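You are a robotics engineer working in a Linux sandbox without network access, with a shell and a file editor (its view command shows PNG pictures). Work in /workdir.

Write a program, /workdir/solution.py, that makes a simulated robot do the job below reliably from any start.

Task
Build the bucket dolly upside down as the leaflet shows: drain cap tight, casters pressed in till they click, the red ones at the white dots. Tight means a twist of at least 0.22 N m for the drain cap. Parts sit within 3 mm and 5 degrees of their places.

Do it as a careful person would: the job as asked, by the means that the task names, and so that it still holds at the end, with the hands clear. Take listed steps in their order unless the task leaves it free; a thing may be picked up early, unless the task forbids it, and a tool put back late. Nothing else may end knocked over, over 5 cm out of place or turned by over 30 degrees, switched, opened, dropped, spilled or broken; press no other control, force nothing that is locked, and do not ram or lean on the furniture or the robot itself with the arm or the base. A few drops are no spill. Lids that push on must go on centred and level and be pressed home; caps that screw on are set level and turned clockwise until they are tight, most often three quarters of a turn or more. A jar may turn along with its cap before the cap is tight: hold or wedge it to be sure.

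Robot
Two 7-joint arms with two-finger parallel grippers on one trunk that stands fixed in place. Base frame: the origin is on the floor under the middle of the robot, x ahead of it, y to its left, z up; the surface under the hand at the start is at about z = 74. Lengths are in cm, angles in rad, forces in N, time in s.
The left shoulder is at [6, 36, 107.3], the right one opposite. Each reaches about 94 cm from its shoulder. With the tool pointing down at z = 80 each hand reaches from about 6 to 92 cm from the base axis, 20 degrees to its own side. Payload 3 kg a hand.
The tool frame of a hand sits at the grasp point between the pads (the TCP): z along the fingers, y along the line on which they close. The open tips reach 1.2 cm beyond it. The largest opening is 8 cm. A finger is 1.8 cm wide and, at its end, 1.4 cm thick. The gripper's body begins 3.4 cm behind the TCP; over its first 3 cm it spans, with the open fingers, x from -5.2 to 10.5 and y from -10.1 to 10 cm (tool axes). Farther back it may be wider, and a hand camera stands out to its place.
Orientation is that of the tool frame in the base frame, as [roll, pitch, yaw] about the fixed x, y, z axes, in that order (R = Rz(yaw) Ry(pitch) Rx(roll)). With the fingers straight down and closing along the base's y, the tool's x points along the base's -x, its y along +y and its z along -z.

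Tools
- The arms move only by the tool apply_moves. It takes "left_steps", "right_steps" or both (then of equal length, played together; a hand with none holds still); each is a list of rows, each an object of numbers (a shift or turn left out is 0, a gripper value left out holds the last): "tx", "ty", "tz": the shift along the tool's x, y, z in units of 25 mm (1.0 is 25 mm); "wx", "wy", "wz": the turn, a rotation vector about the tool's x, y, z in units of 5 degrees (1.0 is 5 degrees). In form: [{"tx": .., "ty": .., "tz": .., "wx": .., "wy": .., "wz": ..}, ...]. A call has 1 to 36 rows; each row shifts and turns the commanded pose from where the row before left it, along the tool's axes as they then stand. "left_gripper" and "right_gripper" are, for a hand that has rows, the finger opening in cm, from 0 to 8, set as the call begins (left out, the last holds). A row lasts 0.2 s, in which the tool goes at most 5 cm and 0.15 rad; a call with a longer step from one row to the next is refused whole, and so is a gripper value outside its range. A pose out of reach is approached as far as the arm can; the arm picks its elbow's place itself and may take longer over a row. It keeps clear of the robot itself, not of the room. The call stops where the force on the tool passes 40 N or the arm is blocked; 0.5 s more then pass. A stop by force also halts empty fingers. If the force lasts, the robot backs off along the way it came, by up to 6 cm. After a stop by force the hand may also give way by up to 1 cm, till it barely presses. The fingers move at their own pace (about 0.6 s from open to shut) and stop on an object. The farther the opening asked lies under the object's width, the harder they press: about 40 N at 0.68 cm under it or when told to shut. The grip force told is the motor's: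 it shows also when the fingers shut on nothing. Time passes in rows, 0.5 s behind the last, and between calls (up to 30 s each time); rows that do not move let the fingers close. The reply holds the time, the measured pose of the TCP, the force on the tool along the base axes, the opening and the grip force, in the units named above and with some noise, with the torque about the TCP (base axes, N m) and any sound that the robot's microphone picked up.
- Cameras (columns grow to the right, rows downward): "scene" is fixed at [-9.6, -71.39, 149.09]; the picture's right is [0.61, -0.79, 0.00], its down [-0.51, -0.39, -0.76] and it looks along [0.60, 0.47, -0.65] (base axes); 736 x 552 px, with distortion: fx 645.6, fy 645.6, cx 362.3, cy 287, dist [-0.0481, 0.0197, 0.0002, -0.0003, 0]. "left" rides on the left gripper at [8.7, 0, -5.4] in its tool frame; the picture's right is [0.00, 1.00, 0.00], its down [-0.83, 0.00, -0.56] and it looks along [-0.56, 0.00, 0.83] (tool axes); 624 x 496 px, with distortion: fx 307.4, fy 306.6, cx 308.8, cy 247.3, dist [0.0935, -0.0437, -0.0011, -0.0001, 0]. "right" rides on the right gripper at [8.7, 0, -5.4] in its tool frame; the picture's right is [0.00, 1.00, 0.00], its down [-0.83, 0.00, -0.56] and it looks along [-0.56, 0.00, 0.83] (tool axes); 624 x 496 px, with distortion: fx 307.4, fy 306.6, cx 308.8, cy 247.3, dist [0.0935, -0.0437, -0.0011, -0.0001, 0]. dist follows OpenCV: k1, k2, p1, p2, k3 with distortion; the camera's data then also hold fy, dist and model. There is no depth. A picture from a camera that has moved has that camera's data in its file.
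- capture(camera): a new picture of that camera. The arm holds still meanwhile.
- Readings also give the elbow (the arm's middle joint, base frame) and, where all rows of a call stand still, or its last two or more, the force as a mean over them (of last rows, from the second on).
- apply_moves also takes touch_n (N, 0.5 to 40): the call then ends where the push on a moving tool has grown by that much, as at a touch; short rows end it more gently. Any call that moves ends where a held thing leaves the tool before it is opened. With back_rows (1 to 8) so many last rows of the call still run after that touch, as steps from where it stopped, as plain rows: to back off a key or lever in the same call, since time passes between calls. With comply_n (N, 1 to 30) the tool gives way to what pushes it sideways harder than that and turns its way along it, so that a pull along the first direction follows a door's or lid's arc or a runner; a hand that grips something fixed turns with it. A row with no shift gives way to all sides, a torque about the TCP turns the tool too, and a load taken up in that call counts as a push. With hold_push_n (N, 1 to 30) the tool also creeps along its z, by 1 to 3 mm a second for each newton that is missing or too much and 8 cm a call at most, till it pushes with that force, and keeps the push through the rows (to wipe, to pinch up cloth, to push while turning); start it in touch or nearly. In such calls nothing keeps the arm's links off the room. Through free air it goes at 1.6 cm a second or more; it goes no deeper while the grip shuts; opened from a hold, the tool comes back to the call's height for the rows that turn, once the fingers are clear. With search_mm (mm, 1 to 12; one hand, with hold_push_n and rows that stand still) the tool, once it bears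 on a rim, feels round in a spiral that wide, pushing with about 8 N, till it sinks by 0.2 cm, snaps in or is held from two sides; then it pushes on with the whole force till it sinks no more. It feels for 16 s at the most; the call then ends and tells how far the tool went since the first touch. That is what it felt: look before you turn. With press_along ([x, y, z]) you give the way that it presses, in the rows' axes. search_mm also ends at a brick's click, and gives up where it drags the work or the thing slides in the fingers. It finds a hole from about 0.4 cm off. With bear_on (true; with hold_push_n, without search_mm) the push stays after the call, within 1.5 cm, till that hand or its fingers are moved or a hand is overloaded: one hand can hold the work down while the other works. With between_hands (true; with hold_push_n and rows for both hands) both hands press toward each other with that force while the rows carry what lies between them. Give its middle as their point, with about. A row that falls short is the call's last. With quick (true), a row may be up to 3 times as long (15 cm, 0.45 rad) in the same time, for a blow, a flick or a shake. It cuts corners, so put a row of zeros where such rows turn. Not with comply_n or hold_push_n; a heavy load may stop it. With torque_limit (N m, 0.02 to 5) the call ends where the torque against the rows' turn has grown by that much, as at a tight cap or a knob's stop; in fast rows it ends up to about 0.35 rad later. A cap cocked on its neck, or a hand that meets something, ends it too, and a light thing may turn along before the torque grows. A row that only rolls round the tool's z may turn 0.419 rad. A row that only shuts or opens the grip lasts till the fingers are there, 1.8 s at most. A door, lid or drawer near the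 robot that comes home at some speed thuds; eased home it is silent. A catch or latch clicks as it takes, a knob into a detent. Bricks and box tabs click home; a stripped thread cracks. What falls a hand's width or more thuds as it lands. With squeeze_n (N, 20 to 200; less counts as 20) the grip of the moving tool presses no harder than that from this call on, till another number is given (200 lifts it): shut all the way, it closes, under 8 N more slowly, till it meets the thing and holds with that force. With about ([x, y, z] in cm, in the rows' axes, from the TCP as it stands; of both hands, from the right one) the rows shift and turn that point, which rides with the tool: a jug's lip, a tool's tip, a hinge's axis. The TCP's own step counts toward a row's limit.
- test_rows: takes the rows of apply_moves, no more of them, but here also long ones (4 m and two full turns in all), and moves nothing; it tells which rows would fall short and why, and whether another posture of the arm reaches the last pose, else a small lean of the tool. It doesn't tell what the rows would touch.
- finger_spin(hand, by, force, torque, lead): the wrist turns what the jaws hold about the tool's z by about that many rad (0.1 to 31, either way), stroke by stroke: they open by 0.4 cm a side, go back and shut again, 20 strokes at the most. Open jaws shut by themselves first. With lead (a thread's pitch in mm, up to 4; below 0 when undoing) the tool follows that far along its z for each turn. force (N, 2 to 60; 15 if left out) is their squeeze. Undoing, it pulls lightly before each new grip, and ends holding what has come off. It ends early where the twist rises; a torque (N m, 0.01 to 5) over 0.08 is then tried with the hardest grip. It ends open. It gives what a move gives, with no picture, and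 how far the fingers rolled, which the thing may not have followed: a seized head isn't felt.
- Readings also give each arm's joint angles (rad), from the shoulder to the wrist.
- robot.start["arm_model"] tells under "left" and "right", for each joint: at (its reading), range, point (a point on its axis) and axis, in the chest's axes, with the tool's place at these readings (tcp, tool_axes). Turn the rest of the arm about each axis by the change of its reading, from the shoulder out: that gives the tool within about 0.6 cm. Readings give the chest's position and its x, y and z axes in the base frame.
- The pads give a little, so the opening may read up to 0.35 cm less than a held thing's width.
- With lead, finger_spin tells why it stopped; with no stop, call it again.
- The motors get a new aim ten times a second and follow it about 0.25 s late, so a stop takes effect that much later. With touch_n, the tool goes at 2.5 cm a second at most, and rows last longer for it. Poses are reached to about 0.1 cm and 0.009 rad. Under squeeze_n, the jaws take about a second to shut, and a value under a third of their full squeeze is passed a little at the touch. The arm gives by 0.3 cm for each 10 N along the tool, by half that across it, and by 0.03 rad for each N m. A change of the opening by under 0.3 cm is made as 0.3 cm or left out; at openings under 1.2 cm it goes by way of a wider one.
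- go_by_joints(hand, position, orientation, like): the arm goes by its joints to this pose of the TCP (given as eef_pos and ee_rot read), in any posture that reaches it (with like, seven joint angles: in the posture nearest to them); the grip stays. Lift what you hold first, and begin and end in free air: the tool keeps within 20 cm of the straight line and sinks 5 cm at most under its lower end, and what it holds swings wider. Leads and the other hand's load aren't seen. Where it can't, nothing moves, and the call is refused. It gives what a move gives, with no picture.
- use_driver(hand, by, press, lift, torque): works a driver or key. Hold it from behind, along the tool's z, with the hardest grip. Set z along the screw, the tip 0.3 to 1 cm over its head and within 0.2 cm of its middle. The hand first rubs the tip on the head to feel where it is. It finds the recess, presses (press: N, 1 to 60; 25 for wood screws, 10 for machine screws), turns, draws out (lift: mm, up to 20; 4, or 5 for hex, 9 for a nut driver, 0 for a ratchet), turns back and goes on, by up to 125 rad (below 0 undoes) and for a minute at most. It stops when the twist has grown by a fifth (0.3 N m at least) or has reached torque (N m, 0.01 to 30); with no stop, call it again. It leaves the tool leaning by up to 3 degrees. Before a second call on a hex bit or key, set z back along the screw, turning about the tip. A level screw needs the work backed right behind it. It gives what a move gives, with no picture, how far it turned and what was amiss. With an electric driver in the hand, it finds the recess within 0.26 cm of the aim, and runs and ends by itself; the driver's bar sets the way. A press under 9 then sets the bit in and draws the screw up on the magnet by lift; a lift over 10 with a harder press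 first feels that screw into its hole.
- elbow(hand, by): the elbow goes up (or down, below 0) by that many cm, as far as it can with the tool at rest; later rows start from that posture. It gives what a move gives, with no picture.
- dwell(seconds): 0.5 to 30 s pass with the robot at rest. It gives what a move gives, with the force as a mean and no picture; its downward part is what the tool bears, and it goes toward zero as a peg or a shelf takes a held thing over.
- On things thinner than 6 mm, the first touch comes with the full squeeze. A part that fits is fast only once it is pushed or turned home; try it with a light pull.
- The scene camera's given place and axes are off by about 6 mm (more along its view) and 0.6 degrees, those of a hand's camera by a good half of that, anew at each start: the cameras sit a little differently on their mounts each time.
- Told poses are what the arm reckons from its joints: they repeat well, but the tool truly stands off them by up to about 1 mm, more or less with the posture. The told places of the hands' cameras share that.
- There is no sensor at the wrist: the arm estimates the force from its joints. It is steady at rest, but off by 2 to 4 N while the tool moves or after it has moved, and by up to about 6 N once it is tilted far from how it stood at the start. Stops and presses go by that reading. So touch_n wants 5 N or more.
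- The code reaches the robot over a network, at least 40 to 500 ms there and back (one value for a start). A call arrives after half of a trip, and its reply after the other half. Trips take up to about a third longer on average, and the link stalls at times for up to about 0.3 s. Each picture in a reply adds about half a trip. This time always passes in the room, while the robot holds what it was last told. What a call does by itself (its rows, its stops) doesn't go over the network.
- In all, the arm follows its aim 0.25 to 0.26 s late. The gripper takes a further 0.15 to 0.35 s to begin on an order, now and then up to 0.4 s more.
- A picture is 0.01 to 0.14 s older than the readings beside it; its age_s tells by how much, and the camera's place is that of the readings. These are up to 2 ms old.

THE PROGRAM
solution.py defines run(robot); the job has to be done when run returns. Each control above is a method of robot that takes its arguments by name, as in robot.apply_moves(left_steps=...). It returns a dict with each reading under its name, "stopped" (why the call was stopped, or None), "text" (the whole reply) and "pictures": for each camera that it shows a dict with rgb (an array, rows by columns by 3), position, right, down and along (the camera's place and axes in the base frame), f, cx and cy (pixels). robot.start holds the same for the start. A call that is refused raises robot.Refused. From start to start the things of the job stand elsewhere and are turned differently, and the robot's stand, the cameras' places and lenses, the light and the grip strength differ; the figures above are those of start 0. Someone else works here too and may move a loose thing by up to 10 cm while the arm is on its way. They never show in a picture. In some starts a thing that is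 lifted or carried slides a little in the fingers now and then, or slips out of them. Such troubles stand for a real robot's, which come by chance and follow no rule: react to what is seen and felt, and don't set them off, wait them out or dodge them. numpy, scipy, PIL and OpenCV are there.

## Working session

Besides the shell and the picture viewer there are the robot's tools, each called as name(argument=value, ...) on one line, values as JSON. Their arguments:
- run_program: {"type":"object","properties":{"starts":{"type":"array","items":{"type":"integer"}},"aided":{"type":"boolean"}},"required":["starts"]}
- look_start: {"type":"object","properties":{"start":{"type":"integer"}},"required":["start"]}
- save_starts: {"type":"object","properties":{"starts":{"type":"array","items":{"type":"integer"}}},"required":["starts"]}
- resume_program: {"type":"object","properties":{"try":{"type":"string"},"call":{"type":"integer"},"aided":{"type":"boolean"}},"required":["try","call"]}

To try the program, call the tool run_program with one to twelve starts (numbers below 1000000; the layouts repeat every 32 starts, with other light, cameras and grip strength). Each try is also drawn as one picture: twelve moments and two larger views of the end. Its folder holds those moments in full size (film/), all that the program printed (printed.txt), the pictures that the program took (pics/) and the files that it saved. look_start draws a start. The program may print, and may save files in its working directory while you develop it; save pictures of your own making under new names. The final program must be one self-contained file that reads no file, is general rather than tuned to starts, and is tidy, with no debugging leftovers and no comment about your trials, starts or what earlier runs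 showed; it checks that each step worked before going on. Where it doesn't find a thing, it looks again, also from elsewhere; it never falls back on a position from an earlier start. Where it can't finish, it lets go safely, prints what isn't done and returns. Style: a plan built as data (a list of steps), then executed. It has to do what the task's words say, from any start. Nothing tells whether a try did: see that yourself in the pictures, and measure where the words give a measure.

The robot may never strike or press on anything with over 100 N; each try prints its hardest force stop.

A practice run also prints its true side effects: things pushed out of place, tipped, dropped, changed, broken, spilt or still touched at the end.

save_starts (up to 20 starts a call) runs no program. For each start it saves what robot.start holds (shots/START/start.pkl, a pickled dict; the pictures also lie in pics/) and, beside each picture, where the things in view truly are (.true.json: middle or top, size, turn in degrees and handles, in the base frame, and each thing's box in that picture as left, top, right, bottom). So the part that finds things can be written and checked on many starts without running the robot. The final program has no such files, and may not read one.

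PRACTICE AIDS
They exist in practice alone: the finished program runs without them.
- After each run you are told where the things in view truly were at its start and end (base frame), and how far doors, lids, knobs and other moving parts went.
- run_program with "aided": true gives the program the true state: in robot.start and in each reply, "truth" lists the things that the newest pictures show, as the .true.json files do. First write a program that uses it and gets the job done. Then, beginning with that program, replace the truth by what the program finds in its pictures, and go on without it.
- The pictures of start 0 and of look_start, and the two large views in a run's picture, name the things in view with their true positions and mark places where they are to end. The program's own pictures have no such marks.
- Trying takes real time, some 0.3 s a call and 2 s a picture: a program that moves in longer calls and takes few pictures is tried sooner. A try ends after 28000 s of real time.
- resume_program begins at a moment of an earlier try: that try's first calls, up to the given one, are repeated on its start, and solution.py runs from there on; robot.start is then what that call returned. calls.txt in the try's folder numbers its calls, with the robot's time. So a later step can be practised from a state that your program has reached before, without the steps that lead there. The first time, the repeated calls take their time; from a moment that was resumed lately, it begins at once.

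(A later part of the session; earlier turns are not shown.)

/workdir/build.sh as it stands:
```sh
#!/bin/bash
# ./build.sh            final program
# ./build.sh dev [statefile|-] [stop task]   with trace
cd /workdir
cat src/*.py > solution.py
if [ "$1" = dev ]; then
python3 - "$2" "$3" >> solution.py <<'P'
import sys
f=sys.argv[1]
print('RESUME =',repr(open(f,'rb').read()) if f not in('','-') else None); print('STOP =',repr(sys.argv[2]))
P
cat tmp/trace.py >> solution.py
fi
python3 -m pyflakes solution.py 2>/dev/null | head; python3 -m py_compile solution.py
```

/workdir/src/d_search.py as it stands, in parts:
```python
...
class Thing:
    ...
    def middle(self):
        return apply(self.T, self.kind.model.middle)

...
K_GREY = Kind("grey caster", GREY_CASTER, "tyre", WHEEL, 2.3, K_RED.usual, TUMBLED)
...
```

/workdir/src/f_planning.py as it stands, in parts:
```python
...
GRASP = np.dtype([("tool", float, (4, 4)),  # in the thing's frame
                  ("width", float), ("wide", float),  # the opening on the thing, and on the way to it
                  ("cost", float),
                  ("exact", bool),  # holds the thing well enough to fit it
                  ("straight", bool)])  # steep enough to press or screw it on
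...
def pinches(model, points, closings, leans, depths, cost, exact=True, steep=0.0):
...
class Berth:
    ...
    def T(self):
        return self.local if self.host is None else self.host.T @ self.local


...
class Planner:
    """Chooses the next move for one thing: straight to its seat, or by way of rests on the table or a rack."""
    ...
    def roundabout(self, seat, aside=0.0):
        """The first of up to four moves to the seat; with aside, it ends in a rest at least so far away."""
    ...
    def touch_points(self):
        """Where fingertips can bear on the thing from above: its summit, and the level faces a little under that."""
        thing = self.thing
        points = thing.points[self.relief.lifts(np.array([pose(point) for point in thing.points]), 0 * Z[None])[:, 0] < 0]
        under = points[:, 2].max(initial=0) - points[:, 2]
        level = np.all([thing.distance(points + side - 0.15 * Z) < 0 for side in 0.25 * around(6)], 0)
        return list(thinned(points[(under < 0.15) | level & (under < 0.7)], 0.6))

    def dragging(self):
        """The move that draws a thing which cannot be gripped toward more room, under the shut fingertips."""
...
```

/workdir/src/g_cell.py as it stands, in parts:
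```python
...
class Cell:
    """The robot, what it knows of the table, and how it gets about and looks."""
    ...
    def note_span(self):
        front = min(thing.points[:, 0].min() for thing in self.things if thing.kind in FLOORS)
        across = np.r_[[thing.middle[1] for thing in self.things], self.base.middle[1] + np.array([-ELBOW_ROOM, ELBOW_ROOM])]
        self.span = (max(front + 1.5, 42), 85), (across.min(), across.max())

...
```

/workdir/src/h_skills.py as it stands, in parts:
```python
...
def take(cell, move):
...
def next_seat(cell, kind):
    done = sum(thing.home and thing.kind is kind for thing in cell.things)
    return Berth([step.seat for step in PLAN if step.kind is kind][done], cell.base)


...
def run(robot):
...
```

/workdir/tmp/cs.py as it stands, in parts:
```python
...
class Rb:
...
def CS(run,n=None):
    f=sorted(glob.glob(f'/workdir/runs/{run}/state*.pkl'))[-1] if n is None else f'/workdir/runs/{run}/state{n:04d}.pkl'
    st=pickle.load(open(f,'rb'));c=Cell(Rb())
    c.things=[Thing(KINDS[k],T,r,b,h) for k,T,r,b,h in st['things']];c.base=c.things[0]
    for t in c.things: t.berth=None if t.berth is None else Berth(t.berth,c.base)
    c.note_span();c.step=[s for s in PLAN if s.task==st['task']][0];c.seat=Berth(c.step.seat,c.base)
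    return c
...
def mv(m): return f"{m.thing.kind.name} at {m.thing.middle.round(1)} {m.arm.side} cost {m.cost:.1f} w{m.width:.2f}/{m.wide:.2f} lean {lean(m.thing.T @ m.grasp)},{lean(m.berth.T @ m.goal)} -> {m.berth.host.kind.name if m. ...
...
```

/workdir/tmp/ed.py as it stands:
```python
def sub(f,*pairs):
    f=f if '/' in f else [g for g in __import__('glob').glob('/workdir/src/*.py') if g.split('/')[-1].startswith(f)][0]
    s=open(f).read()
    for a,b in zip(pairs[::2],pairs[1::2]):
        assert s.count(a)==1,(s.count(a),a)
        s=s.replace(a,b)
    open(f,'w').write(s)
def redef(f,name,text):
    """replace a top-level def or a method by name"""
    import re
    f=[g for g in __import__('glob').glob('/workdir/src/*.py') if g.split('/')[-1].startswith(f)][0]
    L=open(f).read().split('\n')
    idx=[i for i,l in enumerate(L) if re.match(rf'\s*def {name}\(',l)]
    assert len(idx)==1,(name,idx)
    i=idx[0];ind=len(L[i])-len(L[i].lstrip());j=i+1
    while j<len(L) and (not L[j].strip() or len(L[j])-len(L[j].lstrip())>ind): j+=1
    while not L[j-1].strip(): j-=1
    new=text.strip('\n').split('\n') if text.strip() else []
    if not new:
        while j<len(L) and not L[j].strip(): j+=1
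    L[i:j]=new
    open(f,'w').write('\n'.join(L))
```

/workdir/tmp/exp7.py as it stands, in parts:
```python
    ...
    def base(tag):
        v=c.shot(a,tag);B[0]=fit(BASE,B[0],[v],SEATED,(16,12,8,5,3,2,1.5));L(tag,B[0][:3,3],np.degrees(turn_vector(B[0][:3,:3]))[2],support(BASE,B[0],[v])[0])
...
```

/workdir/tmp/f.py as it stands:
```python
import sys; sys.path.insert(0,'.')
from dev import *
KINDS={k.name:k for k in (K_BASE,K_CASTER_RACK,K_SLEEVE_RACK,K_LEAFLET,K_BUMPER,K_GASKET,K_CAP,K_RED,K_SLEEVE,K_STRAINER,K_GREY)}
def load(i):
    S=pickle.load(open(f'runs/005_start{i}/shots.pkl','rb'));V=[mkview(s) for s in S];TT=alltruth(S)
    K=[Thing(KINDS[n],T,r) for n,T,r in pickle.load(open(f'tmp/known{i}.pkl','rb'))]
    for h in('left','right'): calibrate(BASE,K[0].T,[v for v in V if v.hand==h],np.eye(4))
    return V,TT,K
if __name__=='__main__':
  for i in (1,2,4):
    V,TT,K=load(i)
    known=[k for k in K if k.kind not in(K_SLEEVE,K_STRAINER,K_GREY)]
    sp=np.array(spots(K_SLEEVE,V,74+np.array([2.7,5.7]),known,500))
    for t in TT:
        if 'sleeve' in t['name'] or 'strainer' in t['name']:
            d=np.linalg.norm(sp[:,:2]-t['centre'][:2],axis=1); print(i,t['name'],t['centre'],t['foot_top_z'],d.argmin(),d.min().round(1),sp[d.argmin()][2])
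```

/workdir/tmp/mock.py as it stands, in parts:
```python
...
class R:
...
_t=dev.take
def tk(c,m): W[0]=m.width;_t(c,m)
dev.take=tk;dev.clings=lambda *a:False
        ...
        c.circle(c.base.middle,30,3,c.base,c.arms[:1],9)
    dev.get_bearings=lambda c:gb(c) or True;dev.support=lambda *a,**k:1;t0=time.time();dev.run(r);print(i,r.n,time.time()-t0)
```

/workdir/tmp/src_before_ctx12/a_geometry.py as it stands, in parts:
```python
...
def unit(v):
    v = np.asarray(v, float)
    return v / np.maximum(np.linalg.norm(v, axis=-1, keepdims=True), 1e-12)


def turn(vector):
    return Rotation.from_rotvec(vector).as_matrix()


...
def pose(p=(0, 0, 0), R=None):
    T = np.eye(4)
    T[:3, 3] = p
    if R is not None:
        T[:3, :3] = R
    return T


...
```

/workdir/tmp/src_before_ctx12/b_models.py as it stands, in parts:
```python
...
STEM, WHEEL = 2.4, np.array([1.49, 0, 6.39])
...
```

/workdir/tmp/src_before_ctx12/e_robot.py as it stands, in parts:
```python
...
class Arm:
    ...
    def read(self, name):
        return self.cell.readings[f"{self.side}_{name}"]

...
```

```bash
cd /workdir && python3 - <<'E'
import sys; sys.path.insert(0,'tmp')
from ed import *
redef('f','caster_grasps','''
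def caster_grasps(model):
    """Across the axle or the wheel to fit it; anywhere else to get it out of a tight place."""
    leans = np.arange(-11, 13) * np.pi / 12
    flat = leans[np.abs(np.abs(leans) - np.pi / 2) < 0.8]
    fork, stem = [(0.8, 0, 5.2), (0.5, 0, 3.8), (0, 0, 2.75)], [(0, 0, 1.2)]
    rows = pinches(model, [WHEEL], [Y], np.r_[leans, 0.9, -0.9], (0.2,), 0, steep=0.55)
    rows += pinches(model, [WHEEL], [X], leans, (0.45,), 0.5, steep=0.55)
    for points, cost in (([WHEEL, WHEEL + 1.3 * X, WHEEL - 1.3 * X, *fork], 1.5), (stem, 4.0)):
        rows += pinches(model, points, [Y], leans, (0.45, 1.5, 2.3), cost, False)
    for tilt, depths in ((0, (0.45, 0.85)), (0.2, (0.45,)), (-0.2, (0.45,))):
        across = [turn(slant * Y) @ turn(tilt * Z) @ X for slant in np.arange(12) * np.pi / 12]
        rows += pinches(model, [WHEEL, *fork, *stem], across, flat, depths, 1.5 + 3 * abs(tilt), False)
    return rows
''')
E
./build.sh dev; ls tmp/known*.pkl | wc -l; cat >> tmp/mock.py <<'E'
E
sed -i 's/^def tk(c,m): W\[0\]=m.width;_t(c,m)/NM=[0,0]\ndef tk(c,m): W[0]=m.width;NM[0]+=1;_t(c,m)\n_d=dev.draw_out\ndef dr(c,m): NM[1]+=1;m.thing.T=m.berth.T\ndev.draw_out=dr/; s/print(i,r.n,time.time()-t0)/print(i,r.n,round(time.time()-t0),"takes, drags",NM,flush=True);NM[:]=0,0/' tmp/mock.py
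(OMP_NUM_THREADS=1 python3 tmp/mock.py $(seq 0 15) > tmp/o1.txt 2>&1 &  OMP_NUM_THREADS=1 python3 tmp/mock.py $(seq 16 31) > tmp/o2.txt 2>&1; wait); cat tmp/o1.txt tmp/o2.txt | grep -v "is built" | paste - - 
```

```text
12
Still running in the background as job /tmp/bash_jobs.1000/379880dc309d (pid 11932).
```

```bash
cd /workdir && cat tmp/o1.txt tmp/o2.txt | grep -v "is built" | cut -c1-150 | tail -30; ls runs | sed -n '/^02[6-9]\|^03/p' | tr '\n' ' '
```

```text
  File "/workdir/src/h_skills.py", line 568, in run
    if persist(cell, 3, get_bearings):
       ~~~~~~~^^^^^^^^^^^^^^^^^^^^^^^
  File "/workdir/src/h_skills.py", line 551, in persist
    if action(cell, *arguments):
       ~~~~~~^^^^^^^^^^^^^^^^^^
  File "/workdir/tmp/mock.py", line 40, in <lambda>
    dev.get_bearings=lambda c:gb(c) or True;dev.support=lambda *a,**k:1;t0=time.time();dev.run(r);print(i,r.n,round(time.time()-t0),"takes, drags",NM,
                              ~~^^^
  File "/workdir/tmp/mock.py", line 38, in gb
    c.survey();c.things=[Thing(KINDS[n],T,q) for n,T,q in pickle.load(open(f'tmp/known{i}.pkl','rb'))];c.base=c.things[0];c.note_span()
                                                                      ~~~~^^^^^^^^^^^^^^^^^^^^^^^^^^
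FileNotFoundError: [Errno 2] No such file or directory: 'tmp/known12.pkl'
Traceback (most recent call last):
  File "/workdir/tmp/mock.py", line 40, in <module>
    dev.get_bearings=lambda c:gb(c) or True;dev.support=lambda *a,**k:1;t0=time.time();dev.run(r);print(i,r.n,round(time.time()-t0),"takes, drags",NM,
                                                                                       ~~~~~~~^^^
  File "/workdir/src/h_skills.py", line 568, in run
    if persist(cell, 3, get_bearings):
       ~~~~~~~^^^^^^^^^^^^^^^^^^^^^^^
  File "/workdir/src/h_skills.py", line 551, in persist
    if action(cell, *arguments):
       ~~~~~~^^^^^^^^^^^^^^^^^^
  File "/workdir/tmp/mock.py", line 40, in <lambda>
    dev.get_bearings=lambda c:gb(c) or True;dev.support=lambda *a,**k:1;t0=time.time();dev.run(r);print(i,r.n,round(time.time()-t0),"takes, drags",NM,
                              ~~^^^
  File "/workdir/tmp/mock.py", line 38, in gb
    c.survey();c.things=[Thing(KINDS[n],T,q) for n,T,q in pickle.load(open(f'tmp/known{i}.pkl','rb'))];c.base=c.things[0];c.note_span()
                                                                      ~~~~^^^^^^^^^^^^^^^^^^^^^^^^^^
FileNotFoundError: [Errno 2] No such file or directory: 'tmp/known16.pkl'
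026_start6 027_start12 028_start14 029_start13 029_start16 029_start17 029_start18 029_start19 029_start20 030_start16 030_start17 030_start21 030_start22 030_start23 030_start24 031_start24 031_start25 031_start26 031_start27 031_start28 031_start29 032_start10 032_start11 032_start12 032_start13 032_start30 032_start31 033_start10 033_start11 033_start14 033_start32 033_start33 033_start45 034_start34 034_start35 034_start36 034_start37 034_start38 034_start39 035_start34 035_start40 035_start41 035_start42 035_start43 035_start44 
```

```bash
cd /workdir && grep -v "is built\|^ \|Trace" tmp/o1.txt | paste - - - ; cat > tmp/mk.py <<'E'
from cs import *
import os
for d in sorted(glob.glob('/workdir/runs/0[23]*_start*')):
    i=int(d.split('start')[1])%32
    fs=sorted(glob.glob(d+'/state*.pkl'))
    if i<12 or not fs: continue
    st=pickle.load(open(fs[0],'rb'))
    if 'strainer' in st['task'] and len(st['things'])==22: pickle.dump([(k,T,r) for k,T,r,b,h in st['things']],open(f'/workdir/tmp/known{i}.pkl','wb'))
E
cd tmp; python3 mk.py; ls known*.pkl | tr '\n' ' '; cd ..; (OMP_NUM_THREADS=1 timeout 570 python3 tmp/mock.py $(for i in $(seq 12 21); do [ -f tmp/known$i.pkl ] && echo $i; done) > tmp/o1.txt 2>&1 &  OMP_NUM_THREADS=1 timeout 570 python3 tmp/mock.py $(for i in $(seq 22 31); do [ -f tmp/known$i.pkl ] && echo $i; done) > tmp/o2.txt 2>&1; wait); cat tmp/o1.txt tmp/o2.txt | grep -v "is built" | cut -c1-100 | paste - - -
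```

```text
0 398 52 takes, drags [24, 2]	1 377 41 takes, drags [23, 0]	2 367 41 takes, drags [22, 0]
3 389 48 takes, drags [24, 0]	4 390 43 takes, drags [24, 0]	5 377 43 takes, drags [23, 0]
6 387 55 takes, drags [24, 0]	7 398 44 takes, drags [24, 0]	8 404 52 takes, drags [25, 0]
9 387 49 takes, drags [24, 0]	10 413 52 takes, drags [26, 0]	11 417 75 takes, drags [26, 0]
FileNotFoundError: [Errno 2] No such file or directory: 'tmp/known12.pkl'		
known0.pkl known1.pkl known10.pkl known11.pkl known12.pkl known13.pkl known14.pkl known15.pkl known16.pkl known17.pkl known18.pkl known19.pkl known2.pkl known20.pkl known21.pkl known22.pkl known23.pkl known24.pkl known25.pkl known26.pkl known27.pkl known28.pkl known29.pkl known3.pkl known30.pkl known31.pkl known4.pkl known5.pkl known6.pkl known7.pkl known8.pkl known9.pkl 12 362 63 takes, drags [22, 0]	13 427 69 takes, drags [27, 0]	14 376 56 takes, drags [23, 0]
15 389 57 takes, drags [24, 0]	16 412 69 takes, drags [26, 0]	17 384 53 takes, drags [24, 0]
18 369 47 takes, drags [22, 1]	19 390 37 takes, drags [24, 0]	20 387 37 takes, drags [23, 1]
21 375 34 takes, drags [23, 0]	22 397 66 takes, drags [24, 0]	23 381 62 takes, drags [23, 0]
24 407 65 takes, drags [25, 0]	25 401 60 takes, drags [25, 0]	26 416 61 takes, drags [26, 0]
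27 389 56 takes, drags [24, 0]	28 416 55 takes, drags [26, 0]	29 383 34 takes, drags [23, 0]
30 388 33 takes, drags [24, 0]	31 392 39 takes, drags [24, 0]	
```

```bash
cd /workdir && grep "w0.00/" runs/0{29,3?}_*/log.txt | grep sighted | cut -c1-170; cat > tmp/t3.py <<'E'
import sys; sys.argv=['']
exec(open('tmp/mock.py').read().split('for i in sys.argv')[0])
import traceback
def dr(c,m):
    print('  drag',[f.name for f in traceback.extract_stack() if f.name in('lay_out','carry_out')],m.thing.kind.name,m.thing.middle.round(1),(m.berth.T-m.thing.T)[:3,3].round(1),round(m.cost,1), [(o.kind.name,o.middle.round(1).tolist()) for o in c.things if o is not m.thing and np.linalg.norm(o.middle-m.thing.middle)<10]);m.thing.T=m.berth.T
dev.draw_out=dr
for i in (0,18,20):
    r=R()
    def gb(c):
        c.things=[Thing(KINDS[n],T,q) for n,T,q in pickle.load(open(f'tmp/known{i}.pkl','rb'))];c.base=c.things[0];c.note_span();print(i,c.base.T[:3,3].round())
    dev.get_bearings=lambda c:gb(c) or True;dev.support=lambda *a,**k:1;dev.run(r)
E
OMP_NUM_THREADS=1 python3 tmp/t3.py
```

```text
runs/030_start21/log.txt: 633   sighted: grey caster at [64.4 11.8 75.5] left cost 24.1 w0.00/0.00 lean 14,14 -> table [63.1 13.7 75.5]
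runs/030_start21/log.txt: 638   sighted: grey caster at [64.5 12.1 75.5] left cost 22.6 w0.00/0.00 lean 28,28 -> table [64.1 12.7 75.5]
runs/031_start24/log.txt: 723   sighted: grey caster at [70.5 13.7 75.5] left cost 2.3 w0.00/0.00 lean 0,0 -> table [66.8 18.3 75.5]
runs/032_start10/log.txt: 402   sighted: sleeve at [ 62.6 -34.2  75.5] right cost 2.8 w0.00/0.00 lean 0,0 -> table [ 65.8 -37.4  77. ]
runs/032_start10/log.txt: 422   sighted: sleeve at [ 65.4 -36.8  75.5] right cost 2.5 w0.00/0.00 lean 0,0 -> table [ 69.6 -35.1  77. ]
runs/032_start10/log.txt: 442   sighted: sleeve at [ 69.2 -35.2  75.5] right cost 2.6 w0.00/0.00 lean 0,0 -> table [ 73.7 -35.2  77. ]
0 [ 58. -11.  74.]
  drag ['lay_out'] grey caster [61.9  9.4 75.5] [-4.2 -1.7  0. ] 12.1 []
  drag ['lay_out'] grey caster [57.8  7.6 75.5] [-4.5  0.   0. ] 4.0 [('red caster', [53.7, 14.9, 78.8])]
The dolly is built.
18 [53. -1. 74.]
  drag ['lay_out'] grey caster [39.1 35.7 75.5] [-1.7 -4.2  0. ] 20.8 []
The dolly is built.
20 [63. -6. 74.]
  drag ['lay_out'] red caster [60.3 13.1 75.5] [-4.2 -1.7  0. ] 9.1 []
The dolly is built.
```

```bash
cd /workdir && for r in 033_start32 029_start18 029_start20; do echo $r; grep "sighted: .* caster\|MISHAP\|lay_out" runs/$r/log.txt | cut -c1-130 | grep -v "w3.00"; done; cat > tmp/t3.py <<'E'
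from cs import *
import dev
def old(model,depths,tilts):
    leans = np.arange(-11, 13) * np.pi / 12
    flat = leans[np.abs(np.abs(leans) - np.pi / 2) < 0.8]
    rows=[]
    for tilt in tilts:
        across = [turn(slant * Y) @ turn(tilt * Z) @ X for slant in np.arange(12) * np.pi / 12]
        rows += pinches(model, [WHEEL, (0.8, 0, 5.2), (0.5, 0, 3.8), (0, 0, 2.75),(0,0,1.2)], across, flat, depths, 1.5, False)
    return np.array(rows,GRASP).view(np.recarray)
for i,p in ((0,(61.9,9.4)),(18,(39.1,35.7)),(20,(60.3,13.1))):
    c=Cell(Rb());c.things=[Thing(KINDS[n],T,q) for n,T,q in pickle.load(open(f'known{i}.pkl','rb'))];c.base=c.things[0];c.note_span()
    t=min(c.loose,key=lambda t:np.linalg.norm(t.middle[:2]-p))
    for depths,tilts in (((0.45,),(0,)),((0.45,),(0.2,-0.2)),((0.85,),(0,)),((0.85,),(.2,-.2)),((1.2,),(0,)),((1.2,),(.2,-.2))):
        g=old(t.kind.model,depths,tilts);dev.grasps_of=lambda k:g
        P=Planner(c,t);k=np.unravel_index(P.take.argmin(),P.take.shape) if P.take.size else None
        print(i,depths,tilts,'inf' if k is None else (round(P.take.min(),1),round(P.grasps.width[k[1]],2),P.take_tools[k][:3,3],P.take_tools[k][:3,1]))
E
cd tmp; OMP_NUM_THREADS=1 python3 t3.py
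```

```text
033_start32
  77  lay_out: =====
  77   sighted: grey caster at [62.4  9.4 75.5] right cost 20.1 w7.16/7.86 lean 13,13 -> table [ 80.9 -49.8  75.5]
  96  lay_out: =====
 449   sighted: red caster at [71.1 21.8 78.8] left cost 2.6 w5.00/6.30 lean 14,0 -> base [ 46.6 -19.2  78.6]
 474   sighted: grey caster at [ 77.7 -53.2  75.5] right cost 9.3 w5.00/6.30 lean 45,44 -> base [ 72.1 -10.   78.5]
 508   sighted: grey caster at [45.7 33.2 75.5] right cost 16.4 w1.00/2.30 lean 0,0 -> table [ 66.3 -38.6  75.5]
 525   sighted: grey caster at [ 65.1 -43.2  75.5] right cost 9.2 w5.00/6.30 lean 45,45 -> base [61.9  3.2 78.5]
 560   sighted: grey caster at [42.6 18.1 75.5] right cost 16.5 w1.00/2.30 lean 0,0 -> table [ 63.8 -38.6  75.5]
 577   sighted: grey caster at [ 65.  -43.1  75.5] right cost 9.2 w5.00/6.30 lean 45,45 -> base [ 63.  -23.7  78.5]
029_start18
  75  lay_out: =====
 446   sighted: red caster at [50.6 17.3 75.5] left cost 31.9 w3.07/3.77 lean 13,13 -> table [62.4 15.1 75.5]
 460   sighted: red caster at [67.1 14.2 75.5] left cost 18.7 w6.34/7.64 lean 0,0 -> table [75.4 23.9 75.5]
 477   sighted: red caster at [74.6 19.1 75.5] left cost 11.2 w5.00/6.30 lean 45,45 -> base [41.1 -9.6 78.6]
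 529   sighted: grey caster at [57.2 22.1 78.9] left cost 1.0 w5.00/6.30 lean 0,0 -> base [56.5 12.5 78.6]
 564   sighted: grey caster at [39.1 35.7 75.5] right cost 20.1 w7.16/7.86 lean 13,13 -> table [ 75.7 -13.8  75.5]
 579   sighted: grey caster at [ 76.8 -18.2  75.5] right cost 9.2 w5.00/6.30 lean 45,45 -> base [ 56.9 -14.5  78.6]
029_start20
  75  lay_out: =====
 386   sighted: red caster at [60.3 13.1 75.5] right cost 23.8 w6.21/6.91 lean 14,14 -> table [ 68.5 -33.6  75.5]
 403   sighted: red caster at [ 70.2 -38.   75.5] right cost 9.2 w5.00/6.30 lean 45,44 -> base [51.1  1.9 78.5]
 451   sighted: red caster at [81.9 34.1 75.5] left cost 18.8 w5.00/6.30 lean 15,14 -> table [83.4 19.1 75.5]
 467   sighted: red caster at [82.5 14.4 75.5] left cost 10.9 w5.00/6.30 lean 45,44 -> base [ 51.2 -14.7  78.5]
0 (0.45,) (0,) inf
0 (0.45,) (0.2, -0.2) inf
0 (0.85,) (0,) inf
0 (0.85,) (0.2, -0.2) (np.float64(4.9), np.float64(7.11), array([ 1.38, -1.02,  5.59]), array([0.25, 0.2 , 0.95]))
0 (1.2,) (0,) inf
0 (1.2,) (0.2, -0.2) (np.float64(4.3), np.float64(7.16), array([ 1.07, -1.11,  5.67]), array([0.25, 0.2 , 0.95]))
18 (0.45,) (0,) inf
18 (0.45,) (0.2, -0.2) inf
18 (0.85,) (0,) inf
18 (0.85,) (0.2, -0.2) (np.float64(8.7), np.float64(4.41), array([-0.35,  1.03,  1.93]), array([ 0.49, -0.2 , -0.85]))
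18 (1.2,) (0,) inf
18 (1.2,) (0.2, -0.2) (np.float64(4.5), np.float64(7.16), array([1.07, 1.11, 5.67]), array([-0.25,  0.2 , -0.95]))
20 (0.45,) (0,) inf
20 (0.45,) (0.2, -0.2) inf
20 (0.85,) (0,) inf
20 (0.85,) (0.2, -0.2) (np.float64(4.6), np.float64(7.11), array([1.38, 1.02, 5.59]), array([ 0.25, -0.2 ,  0.95]))
20 (1.2,) (0,) inf
20 (1.2,) (0.2, -0.2) (np.float64(4.6), np.float64(7.16), array([1.07, 1.11, 5.67]), array([ 0.25, -0.2 ,  0.95]))
```

```bash
cd /workdir && python3 - <<'E'
import sys; sys.path.insert(0,'tmp')
from ed import *
redef('f','caster_grasps','''
def caster_grasps(model):
    """Across the axle or the wheel to fit it; anywhere else to get it out of a tight place."""
    leans = np.arange(-11, 13) * np.pi / 12
    flat = leans[np.abs(np.abs(leans) - np.pi / 2) < 0.8]
    spine = [WHEEL, (0.8, 0, 5.2), (0.5, 0, 3.8), (0, 0, 2.75), (0, 0, 1.2)]
    across = [turn(slant * Y) @ turn(tilt * Z) @ X for slant in np.arange(12) * np.pi / 12 for tilt in (0, -0.2, 0.2)]
    shallow = pinches(model, spine, across, flat, (1.2,), 2.0, False)
    return (pinches(model, [WHEEL], [Y], np.r_[leans, 0.9, -0.9], (0.2,), 0, steep=0.55)
            + pinches(model, [WHEEL], [X], leans, (0.45,), 0.5, steep=0.55)
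            + pinches(model, spine[:-1] + [WHEEL + 1.3 * X, WHEEL - 1.3 * X], [Y], leans, (0.45, 1.5, 2.3), 1.5, False)
            + pinches(model, spine[-1:], [Y], leans, (0.45, 1.5, 2.3), 4.0, False)
            + pinches(model, spine, across, flat, (0.45,), 1.5, False)
            + [row for row in shallow if abs(row[1] - 5) > 0.25])  # the round tyre would squirt out of a shallow grip
''')
E
./build.sh dev;  (OMP_NUM_THREADS=1 python3 tmp/mock.py 0 18 & OMP_NUM_THREADS=1 python3 tmp/mock.py 20 10; wait) | grep -v "is built"; cat > tmp/t3.py <<'E'
from cs import *
c=CS('035_start42',143)
for o,zz,yaw in (([94.41,6.05,75.5],[-0.97,0.25,0],-104.2),([90.45,3.05,75.5],[-0.98,0.18,0],-100.2),([93.48,6.66,75.5],[-0.97,-0.23,0],-76.8)):
    for t in [t for t in c.loose if t.kind is K_GREY and t.middle[0]>83]: c.things.remove(t)
    zz=unit(np.array(zz));xx=np.array([np.cos(np.radians(yaw)),np.sin(np.radians(yaw)),0]);xx=unit(xx-zz*(xx@zz))
    t=Thing(K_GREY,pose(o,np.stack([xx,np.cross(zz,xx),zz],1)));c.things.append(t)
    P=Planner(c,t);print(mv(P.roundabout(next_seat(c,K_GREY),6)));print('   ',mv(P.dragging()))
E
cd tmp; OMP_NUM_THREADS=1 python3 t3.py; grep -h -A14 "w0.00/" ../runs/031_start24/log.txt ../runs/030_start21/log.txt | grep -v "^--" | cut -c1-150 | head -50
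```

```text
20 385 44 takes, drags [23, 0]
0 392 49 takes, drags [24, 0]
18 365 42 takes, drags [22, 0]
10 413 51 takes, drags [26, 0]
grey caster at [89.8  5.9 75.5] left cost inf w3.00/4.30 lean 90,89 -> base [82.2 -6.2 78.6]
    grey caster at [89.8  5.9 75.5] left cost 6.0 w0.00/0.00 lean 37,37 -> table [89.9  6.1 75.5]
grey caster at [85.8  2.6 75.5] left cost 42.8 w3.74/5.04 lean 29,29 -> table [71.3 36.3 75.5]
    grey caster at [85.8  2.6 75.5] left cost 4.8 w0.00/0.00 lean 28,28 -> table [88.7  7.2 75.5]
grey caster at [89.4  4.4 75.5] left cost inf w3.00/4.30 lean 90,89 -> base [82.2 -6.2 78.6]
    grey caster at [89.4  4.4 75.5] left cost 6.3 w0.00/0.00 lean 37,37 -> table [89.3  8.4 75.5]
 723   sighted: grey caster at [70.5 13.7 75.5] left cost 2.3 w0.00/0.00 lean 0,0 -> table [66.8 18.3 75.5]
 724    . l16 {'left_gripper': 0.0} p[72.71, 11.65, 83.92] F[0.2, 1.7, 0.1] Mz0.13 w0.0 t1573.0 q[0.2,0.8,0.2,1.5,-0.2,0.8,0.2]  
 725    look left [72.7 11.8 84. ]
 726    . l7 {'left_gripper': 0.0} p[75.49, 20.14, 87.54] F[-0.3, -0.6, -0.1] Mz-0.06 w0.0 t1575.5 q[0.1,0.7,0.2,1.5,-0.1,0.9,0.0]  
 727    look left [75.4 20.3 87.7]
 727     refine = grey caster r0.72 [71.28, 18.32, 75.58] up[0.11, -0.99, -0.01] yaw-174.0  moved [-0.01  0.03  0.08] [ 0.8 -1.1  0. ]
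 727    locate = True grey caster r0.70 [71.32, 18.32, 75.5] up[0.1, -1.0, -0.0] yaw-174.4 
 727   sighted = True
 727   draw_out: 
 728    . l6 {'left_gripper': 0.0} p[69.88, 14.51, 81.26] F[-0.2, 1.6, -0.5] Mz0.16 w0.0 t1578.1 q[0.2,0.7,0.2,1.7,-0.2,0.7,0.2]  
 729    . l36 {'touch_n': 6} p[69.94, 14.47, 78.05] F[1.0, 0.9, 1.9] Mz0.07 w0.0 t1586.2  stopped in row 36 (left hand): TOUCH 
 730    . l20 {'touch_n': 22} p[65.42, 14.34, 78.0] F[3.3, 0.3, 2.4] Mz0.2 w0.0 t1590.8   
 731    . l7  p[65.32, 14.42, 81.2] F[1.4, 1.2, 0.2] Mz-0.18 w0.0 t1592.9 q[0.2,0.6,0.2,1.9,-0.2,0.6,0.2]  
 731  carry_out: ===== grey caster into socket 5  real 2132s cpu 210s
 731   seek: [('grey caster', 1)]
 633   sighted: grey caster at [64.4 11.8 75.5] left cost 24.1 w0.00/0.00 lean 14,14 -> table [63.1 13.7 75.5]
 634    . r19  p[56.31, -59.9, 110.38] F[-1.3, 1.5, 0.9] Mz0.2 w4.3 t1228.8 q[-0.2,0.0,-0.3,2.0,0.0,1.2,-0.4]  
 635    . l17 {'left_gripper': 0.0} p[66.12, 11.44, 84.16] F[-1.3, 0.0, -0.5] Mz0.06 w0.0 t1232.9 q[-0.3,0.7,0.7,1.9,-0.3,0.6,-1.1]  
 636    look left [66.1 11.5 84.2]
 637    . l7 {'left_gripper': 0.0} p[58.12, 11.46, 84.18] F[-0.8, 2.3, 0.0] Mz0.05 w0.0 t1235.2 q[-0.3,0.6,0.7,2.2,-0.3,0.5,-1.0]  
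 638    look left [58.1 11.5 84.2]
 638     refine = grey caster r0.66 [59.98, 10.98, 75.55] up[0.87, 0.49, -0.02] yaw-60.9 TRUTH d[2.18, 5.33, -7.64] tilt0 yaw-88.0 moved [0.03 0.42 0.
 638    locate = True grey caster r0.62 [59.97, 11.03, 75.5] up[0.87, 0.49, -0.0] yaw-60.8 TRUTH d[2.17, 5.38, -7.6] tilt0 yaw-88.0
 638   sighted = False
 638  carry_out: ===== grey caster into socket 5  real 1573s cpu 139s
 638   sighted: grey caster at [64.5 12.1 75.5] left cost 22.6 w0.00/0.00 lean 28,28 -> table [64.1 12.7 75.5]
 639    . l29 {'left_gripper': 0.0} p[65.5, 16.99, 84.3] F[-2.6, -0.1, -0.9] Mz0.04 w0.0 t1243.6 q[-0.0,0.5,0.3,2.1,0.7,0.4,1.4]  
 640    look left [65.5 17.  84.4]
 641    . l4 {'left_gripper': 0.0} p[57.5, 12.97, 88.29] F[1.0, 1.7, -0.5] Mz-0.22 w0.0 t1245.3 q[0.0,0.3,0.4,2.3,0.9,0.4,1.4]  
 642    look left [57.5 12.9 88.4]
 642     refine = grey caster r0.72 [59.96, 11.04, 75.56] up[0.88, 0.48, -0.02] yaw-61.3 TRUTH d[2.17, 5.36, -7.65] tilt0 yaw-88.0 moved [-0.01  0.02 
 642    locate = True grey caster r0.69 [59.97, 11.05, 75.5] up[0.88, 0.48, -0.0] yaw-61.4 TRUTH d[2.18, 5.36, -7.6] tilt0 yaw-88.0
 642   sighted = True
 642   draw_out: 
 643    . l6 {'left_gripper': 0.0} p[65.49, 12.81, 81.69] F[-1.4, -0.3, -0.2] Mz0.09 w0.0 t1247.8 q[0.1,0.6,0.3,2.0,0.8,0.4,1.4]  
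 644    . l36 {'touch_n': 6} p[65.46, 12.86, 78.36] F[-2.2, 0.5, 1.1] Mz0.13 w0.0 t1255.5  stopped in row 35 (left hand): TOUCH 
 645    . l19 {'touch_n': 22} p[69.62, 14.62, 78.26] F[-2.5, -1.3, 3.1] Mz0.04 w0.0 t1259.9   
 646    . l7  p[69.68, 14.67, 81.59] F[-1.1, -0.6, -1.9] Mz0.0 w0.0 t1261.9 q[0.1,0.7,0.2,1.9,0.7,0.5,1.5]  
 646  carry_out: ===== grey caster into socket 5  real 1590s cpu 141s
 646   seek: [('grey caster', 1)]
```

```bash
cd /workdir && grep -h "sighted: grey" runs/031_start24/log.txt | tail -3 | cut -c1-130;  grep -h "sighted: grey" runs/030_start21/log.txt | tail -4 | cut -c1-130
```

```text
 743   sighted: grey caster at [66.1 13.5 75.5] right cost 19.0 w5.00/6.30 lean 0,0 -> table [ 78.3 -18.9  75.5]
 762   sighted: grey caster at [ 77.1 -23.4  75.5] right cost 9.2 w5.00/6.30 lean 45,45 -> base [ 56.9 -14.9  78.5]
 780   sighted: grey caster at [ 58.2 -14.8  83.3] right cost 0.5 w3.00/4.30 lean 0,0 -> base [ 57.  -15.1  78.6]
 659   sighted: grey caster at [67.2 13.2 75.5] left cost 22.8 w7.11/7.81 lean 14,14 -> table [81.1  8.8 75.5]
 674   sighted: grey caster at [79.9 13.1 75.5] left cost 18.3 w5.00/6.30 lean 0,0 -> table [81.1  8.8 75.5]
 688   sighted: grey caster at [80.1 13.3 75.5] left cost 11.2 w5.00/6.30 lean 45,45 -> base [ 63.3 -19.1  78.6]
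 704   sighted: grey caster at [ 62.1 -18.7  83.2] right cost 0.4 w3.00/4.30 lean 0,0 -> base [ 63.4 -19.   78.6]
```

run_program(starts=[42,46,47,48,49,50], aided=true)

```text
start 42: the program ran to its end; ended at 1562 s after 705 calls; force stops 0; side effects: none; picture: runs/036_start42/film.png
truly, at the start (base frame, cm): rubber bumper middle [56.5, -37.7, 74.8], turned -177.0 degrees; caster sleeve middle [83.7, -32.7, 75.5], turned -66.0 degrees; rubber bumper middle [61.3, -46.3, 74.8], turned 52.0 degrees; caster sleeve middle [88.9, -12.8, 75.5], turned -168.0 degrees; rubber bumper middle [65.0, -38.0, 74.8], turned -90.0 degrees; caster sleeve middle [52.7, -48.3, 75.5], turned 141.0 degrees; rubber bumper middle [58.1, -57.9, 74.8], turned 109.0 degrees; caster sleeve middle [77.8, -59.2, 75.5], turned 162.0 degrees; rubber bumper middle [74.8, -40.1, 74.8], turned 72.0 degrees; caster sleeve middle [70.7, -53.2, 75.5], turned -145.0 degrees; drain strainer middle [92.6, -47.6, 75.2], turned 145.0 degrees; drain gasket middle [89.4, -38.4, 74.4], turned 178.0 degrees; plain caster middle [56.0, 26.7, 78.3], turned -4.0 degrees; plain caster middle [69.0, 29.2, 78.8], turned -90.0 degrees; braked caster middle [64.6, 13.1, 75.5], turned 145.0 degrees; braked caster middle [85.9, 30.3, 75.5], turned -178.0 degrees
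truly, at the end (base frame, cm): rubber bumper middle [73.0, -19.4, 78.2], turned -169.0 degrees; rubber bumper middle [82.6, -5.8, 78.2], turned -149.0 degrees; caster sleeve middle [73.0, -19.4, 79.5], turned 149.0 degrees; rubber bumper middle [56.8, 2.2, 78.2], turned -107.0 degrees; rubber bumper middle [72.5, 7.6, 78.2], turned 49.0 degrees; drain gasket middle [68.4, -6.0, 77.8], turned -94.0 degrees; plain caster middle [82.6, -7.0, 83.1], turned -89.0 degrees; plain caster middle [73.0, -20.6, 83.1], turned -89.0 degrees; braked caster middle [56.8, 0.6, 83.1], turned -89.0 degrees; plain caster middle [72.6, 6.4, 83.1], turned -89.0 degrees; drain cap middle [68.4, -6.0, 80.1], turned -37.0 degrees
Mishap: the left hand does not reach [72.  6. 88.].
The dolly is built.

start 46: the program ran to its end; ended at 1736 s after 738 calls; force stops 0; side effects: none; picture: runs/036_start46/film.png
truly, at the start (base frame, cm): rubber bumper middle [73.8, -45.0, 74.8], turned 56.0 degrees; caster sleeve middle [51.6, -28.9, 75.5], turned 55.0 degrees; rubber bumper middle [47.7, -37.8, 74.8], turned 148.0 degrees; caster sleeve middle [49.7, -48.0, 75.5], turned 124.0 degrees; rubber bumper middle [88.3, -35.8, 74.8], turned -171.0 degrees; caster sleeve middle [45.0, -26.2, 75.5], turned 127.0 degrees; rubber bumper middle [84.6, -26.4, 74.8], turned -166.0 degrees; caster sleeve middle [62.1, -54.3, 75.5], turned 29.0 degrees; rubber bumper middle [63.9, -35.1, 74.8], turned -91.0 degrees; caster sleeve middle [85.9, -0.4, 75.5], turned 70.0 degrees; drain strainer middle [86.7, -13.3, 75.2], turned -171.0 degrees; drain gasket middle [56.0, -38.7, 74.4], turned -137.0 degrees; plain caster middle [52.0, 42.4, 75.5], turned 47.0 degrees;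 plain caster middle [64.0, 34.2, 78.8], turned -90.0 degrees; braked caster middle [59.0, 24.9, 78.8], turned -90.0 degrees; braked caster middle [84.9, 24.1, 75.5], turned 157.0 degrees
truly, at the end (base frame, cm): caster sleeve middle [67.7, -14.1, 79.5], turned 67.0 degrees; rubber bumper middle [51.7, -9.4, 78.2], turned 166.0 degrees; rubber bumper middle [67.6, -14.1, 78.2], turned -81.0 degrees; rubber bumper middle [51.2, 7.4, 78.2], turned -86.0 degrees; plain caster middle [67.6, -15.4, 83.1], turned -89.0 degrees; braked caster middle [51.3, 5.8, 83.1], turned -89.0 degrees; braked caster middle [51.7, -10.9, 83.1], turned -88.0 degrees
Mishap: a grey caster slipped out of the fingers.
The dolly is built.

start 47: the program ran to its end; ended at 1272 s after 560 calls; force stops 0; side effects: none; picture: runs/036_start47/film.png
truly, at the start (base frame, cm): rubber bumper middle [54.0, -38.1, 74.8], turned -93.0 degrees; caster sleeve middle [81.8, -41.0, 75.5], turned -148.0 degrees; rubber bumper middle [50.2, -52.9, 74.8], turned 135.0 degrees; caster sleeve middle [72.2, -25.4, 75.5], turned 90.0 degrees; rubber bumper middle [60.1, -47.7, 74.8], turned -105.0 degrees; caster sleeve middle [76.7, -40.2, 75.5], turned -91.0 degrees; rubber bumper middle [71.4, -52.7, 74.8], turned 78.0 degrees; caster sleeve middle [83.3, -21.1, 75.5], turned 82.0 degrees; rubber bumper middle [68.0, -42.7, 74.8], turned -180.0 degrees; caster sleeve middle [47.4, -36.3, 75.5], turned 164.0 degrees; drain strainer middle [64.5, -35.5, 75.2], turned -139.0 degrees; drain gasket middle [79.8, -55.4, 74.4], turned -151.0 degrees; plain caster middle [46.3, 30.9, 75.5], turned 148.0 degrees; plain caster middle [64.0, 29.2, 78.8], turned -90.0 degrees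; braked caster middle [58.1, 12.7, 75.5], turned -126.0 degrees; braked caster middle [63.8, 45.9, 75.5], turned -69.0 degrees
truly, at the end (base frame, cm): rubber bumper middle [52.0, -13.9, 78.2], turned -80.0 degrees; rubber bumper middle [68.0, -18.5, 78.2], turned -179.0 degrees; rubber bumper middle [67.0, 8.5, 78.2], turned 126.0 degrees; rubber bumper middle [77.3, -4.7, 78.2], turned -171.0 degrees; caster sleeve middle [68.0, -18.5, 79.5], turned -168.0 degrees; plain caster middle [68.1, -19.8, 83.1], turned -88.0 degrees; plain caster middle [77.4, -5.9, 83.1], turned -88.0 degrees; braked caster middle [52.0, -15.5, 83.1], turned -88.0 degrees; braked caster middle [51.4, 1.2, 83.1], turned -88.0 degrees; plain caster middle [67.1, 7.2, 83.1], turned -88.0 degrees
The dolly is built.

start 48: the program ran to its end; ended at 1305 s after 611 calls; force stops 0; side effects: none; picture: runs/036_start48/film.png
truly, at the start (base frame, cm): rubber bumper middle [52.9, -32.3, 74.8], turned 102.0 degrees; caster sleeve middle [52.4, -43.4, 75.5], turned -86.0 degrees; rubber bumper middle [59.7, -44.5, 74.8], turned -95.0 degrees; caster sleeve middle [78.9, -30.8, 75.5], turned -118.0 degrees; rubber bumper middle [62.8, -32.2, 74.8], turned 179.0 degrees; caster sleeve middle [68.8, -31.4, 75.5], turned 106.0 degrees; rubber bumper middle [88.7, -32.7, 74.8], turned 134.0 degrees; caster sleeve middle [68.1, -48.9, 75.5], turned 169.0 degrees; rubber bumper middle [72.1, -42.3, 74.8], turned 119.0 degrees; caster sleeve middle [73.9, -54.1, 75.5], turned 66.0 degrees; drain strainer middle [89.1, -8.2, 75.2], turned -103.0 degrees; drain gasket middle [54.0, -52.8, 74.4], turned 66.0 degrees; plain caster middle [51.5, 44.7, 75.5],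 turned 57.0 degrees; plain caster middle [67.3, 48.1, 75.5], turned 87.0 degrees; braked caster middle [64.0, 24.9, 78.8], turned -90.0 degrees; braked caster middle [88.8, 31.8, 75.5], turned -157.0 degrees
truly, at the end (base frame, cm): rubber bumper middle [82.8, 0.0, 78.2], turned 31.0 degrees; rubber bumper middle [57.2, -8.6, 78.2], turned -147.0 degrees; rubber bumper middle [72.9, 13.5, 78.2], turned 124.0 degrees; rubber bumper middle [73.1, -13.6, 78.2], turned -179.0 degrees; rubber bumper middle [57.0, 8.2, 78.2], turned 155.0 degrees; drain gasket middle [68.6, -0.1, 77.8], turned 132.0 degrees; plain caster middle [73.1, -14.8, 83.1], turned -90.0 degrees; plain caster middle [72.9, 12.2, 83.1], turned -89.0 degrees; braked caster middle [57.1, 6.6, 83.1], turned -90.0 degrees; braked caster middle [57.2, -10.1, 83.1], turned -90.0 degrees; plain caster middle [82.8, -1.2, 83.1], turned -90.0 degrees; drain cap middle [68.6, -0.1, 80.1], turned -18.0 degrees
The dolly is built.

start 49: the program ran to its end; ended at 1551 s after 666 calls; force stops 0; side effects: none; picture: runs/036_start49/film.png
truly, at the start (base frame, cm): rubber bumper middle [42.7, -38.9, 74.8], turned -100.0 degrees; caster sleeve middle [40.1, -16.6, 75.5], turned 15.0 degrees; rubber bumper middle [46.2, -57.5, 74.8], turned -141.0 degrees; caster sleeve middle [70.5, -43.4, 75.5], turned 35.0 degrees; rubber bumper middle [62.0, -54.8, 74.8], turned 38.0 degrees; caster sleeve middle [80.9, -25.2, 75.5], turned -83.0 degrees; rubber bumper middle [52.0, -45.0, 74.8], turned -81.0 degrees; caster sleeve middle [75.8, -30.7, 75.5], turned 70.0 degrees; rubber bumper middle [61.6, -36.4, 74.8], turned 149.0 degrees; caster sleeve middle [44.9, -49.2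, 75.5], turned -99.0 degrees; drain strainer middle [81.2, -33.3, 75.2], turned -127.0 degrees; drain gasket middle [81.0, -45.1, 74.4], turned 158.0 degrees; plain caster middle [41.7, 29.1, 75.5], turned -41.0 degrees; plain caster middle [58.1, 33.6, 78.3], turned -109.0 degrees; braked caster middle [50.7, 12.9, 75.5], turned 129.0 degrees; braked caster middle [73.9, 39.1, 75.5], turned -155.0 degrees
truly, at the end (base frame, cm): rubber bumper middle [62.8, -18.7, 78.2], turned 12.0 degrees; caster sleeve middle [62.2, 8.3, 79.5], turned -2.0 degrees; rubber bumper middle [46.8, -14.0, 78.2], turned -74.0 degrees; caster sleeve middle [62.9, -18.7, 79.5], turned 120.0 degrees; rubber bumper middle [72.4, -5.0, 78.2], turned 139.0 degrees; caster sleeve middle [46.4, 2.6, 79.5], turned -44.0 degrees; rubber bumper middle [46.4, 2.7, 78.2], turned -14.0 degrees; caster sleeve middle [72.4, -5.0, 79.5], turned 103.0 degrees; rubber bumper middle [62.2, 8.2, 78.2], turned -79.0 degrees; caster sleeve middle [46.9, -14.0, 79.5], turned -42.0 degrees; drain gasket middle [58.1, -5.5, 77.8], turned -153.0 degrees; plain caster middle [62.9, -20.0, 83.1], turned -89.0 degrees; plain caster middle [62.2, 7.0, 83.1], turned -88.0 degrees; braked caster middle [46.9, -15.6, 83.1], turned -88.0 degrees; braked caster middle [46.5, 1.1, 83.1], turned -88.0 degrees; plain caster middle [72.4, -6.3, 83.1], turned -88.0 degrees
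Mishap: the grasp of a sleeve failed.
The dolly is built.

start 50: the program ran to its end; ended at 1370 s after 572 calls; force stops 0; side effects: none; picture: runs/036_start50/film.png
truly, at the start (base frame, cm): rubber bumper middle [37.3, -36.1, 74.8], turned -111.0 degrees; caster sleeve middle [63.8, -50.8, 75.5], turned 60.0 degrees; rubber bumper middle [43.4, -51.7, 74.8], turned -137.0 degrees; caster sleeve middle [37.4, -23.2, 75.5], turned 96.0 degrees; rubber bumper middle [48.2, -31.4, 74.8], turned -55.0 degrees; caster sleeve middle [74.0, -12.1, 75.5], turned 83.0 degrees; rubber bumper middle [52.9, -50.3, 74.8], turned 36.0 degrees; caster sleeve middle [51.4, -41.8, 75.5], turned 11.0 degrees; rubber bumper middle [84.8, -20.3, 74.8], turned 100.0 degrees; caster sleeve middle [35.3, -6.6, 75.5], turned 67.0 degrees; drain strainer middle [58.4, -40.4, 75.2], turned 94.0 degrees; drain gasket middle [68.3, -36.9, 74.4], turned -105.0 degrees; plain caster middle [39.2, 35.8, 75.5], turned -32.0 degrees; plain caster middle [52.0, 38.6, 78.3], turned -77.0 degrees; braked caster middle [50.6, 17.2, 75.5], turned 50.0 degrees; braked caster middle [63.9, 38.3, 78.3], turned -88.0 degrees
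truly, at the end (base frame, cm): rubber bumper middle [67.2, -0.4, 78.2], turned -118.0 degrees; caster sleeve middle [67.2, -0.4, 79.5], turned 105.0 degrees; rubber bumper middle [41.9, -10.0, 78.2], turned -71.0 degrees; caster sleeve middle [56.8, 12.6, 79.5], turned 129.0 degrees; rubber bumper middle [56.7, 12.5, 78.2], turned 90.0 degrees; caster sleeve middle [41.1, 6.7, 79.5], turned 108.0 degrees; rubber bumper middle [41.1, 6.6, 78.2], turned 96.0 degrees; caster sleeve middle [41.9, -10.0, 79.5], turned 47.0 degrees; rubber bumper middle [58.0, -14.3, 78.2], turned 132.0 degrees; caster sleeve middle [58.0, -14.4, 79.5], turned 36.0 degrees; drain gasket middle [53.0, -1.2, 77.8], turned -71.0 degrees; plain caster middle [58.1, -15.6, 83.1], turned -87.0 degrees; plain caster middle [56.8, 11.3, 83.1], turned -87.0 degrees; braked caster middle [42.0, -11.5, 83.1], turned -87.0 degrees; braked caster middle [41.2, 5.1, 83.1], turned -87.0 degrees; plain caster middle [67.2, -1.7, 83.1], turned -87.0 degrees
The dolly is built.
```

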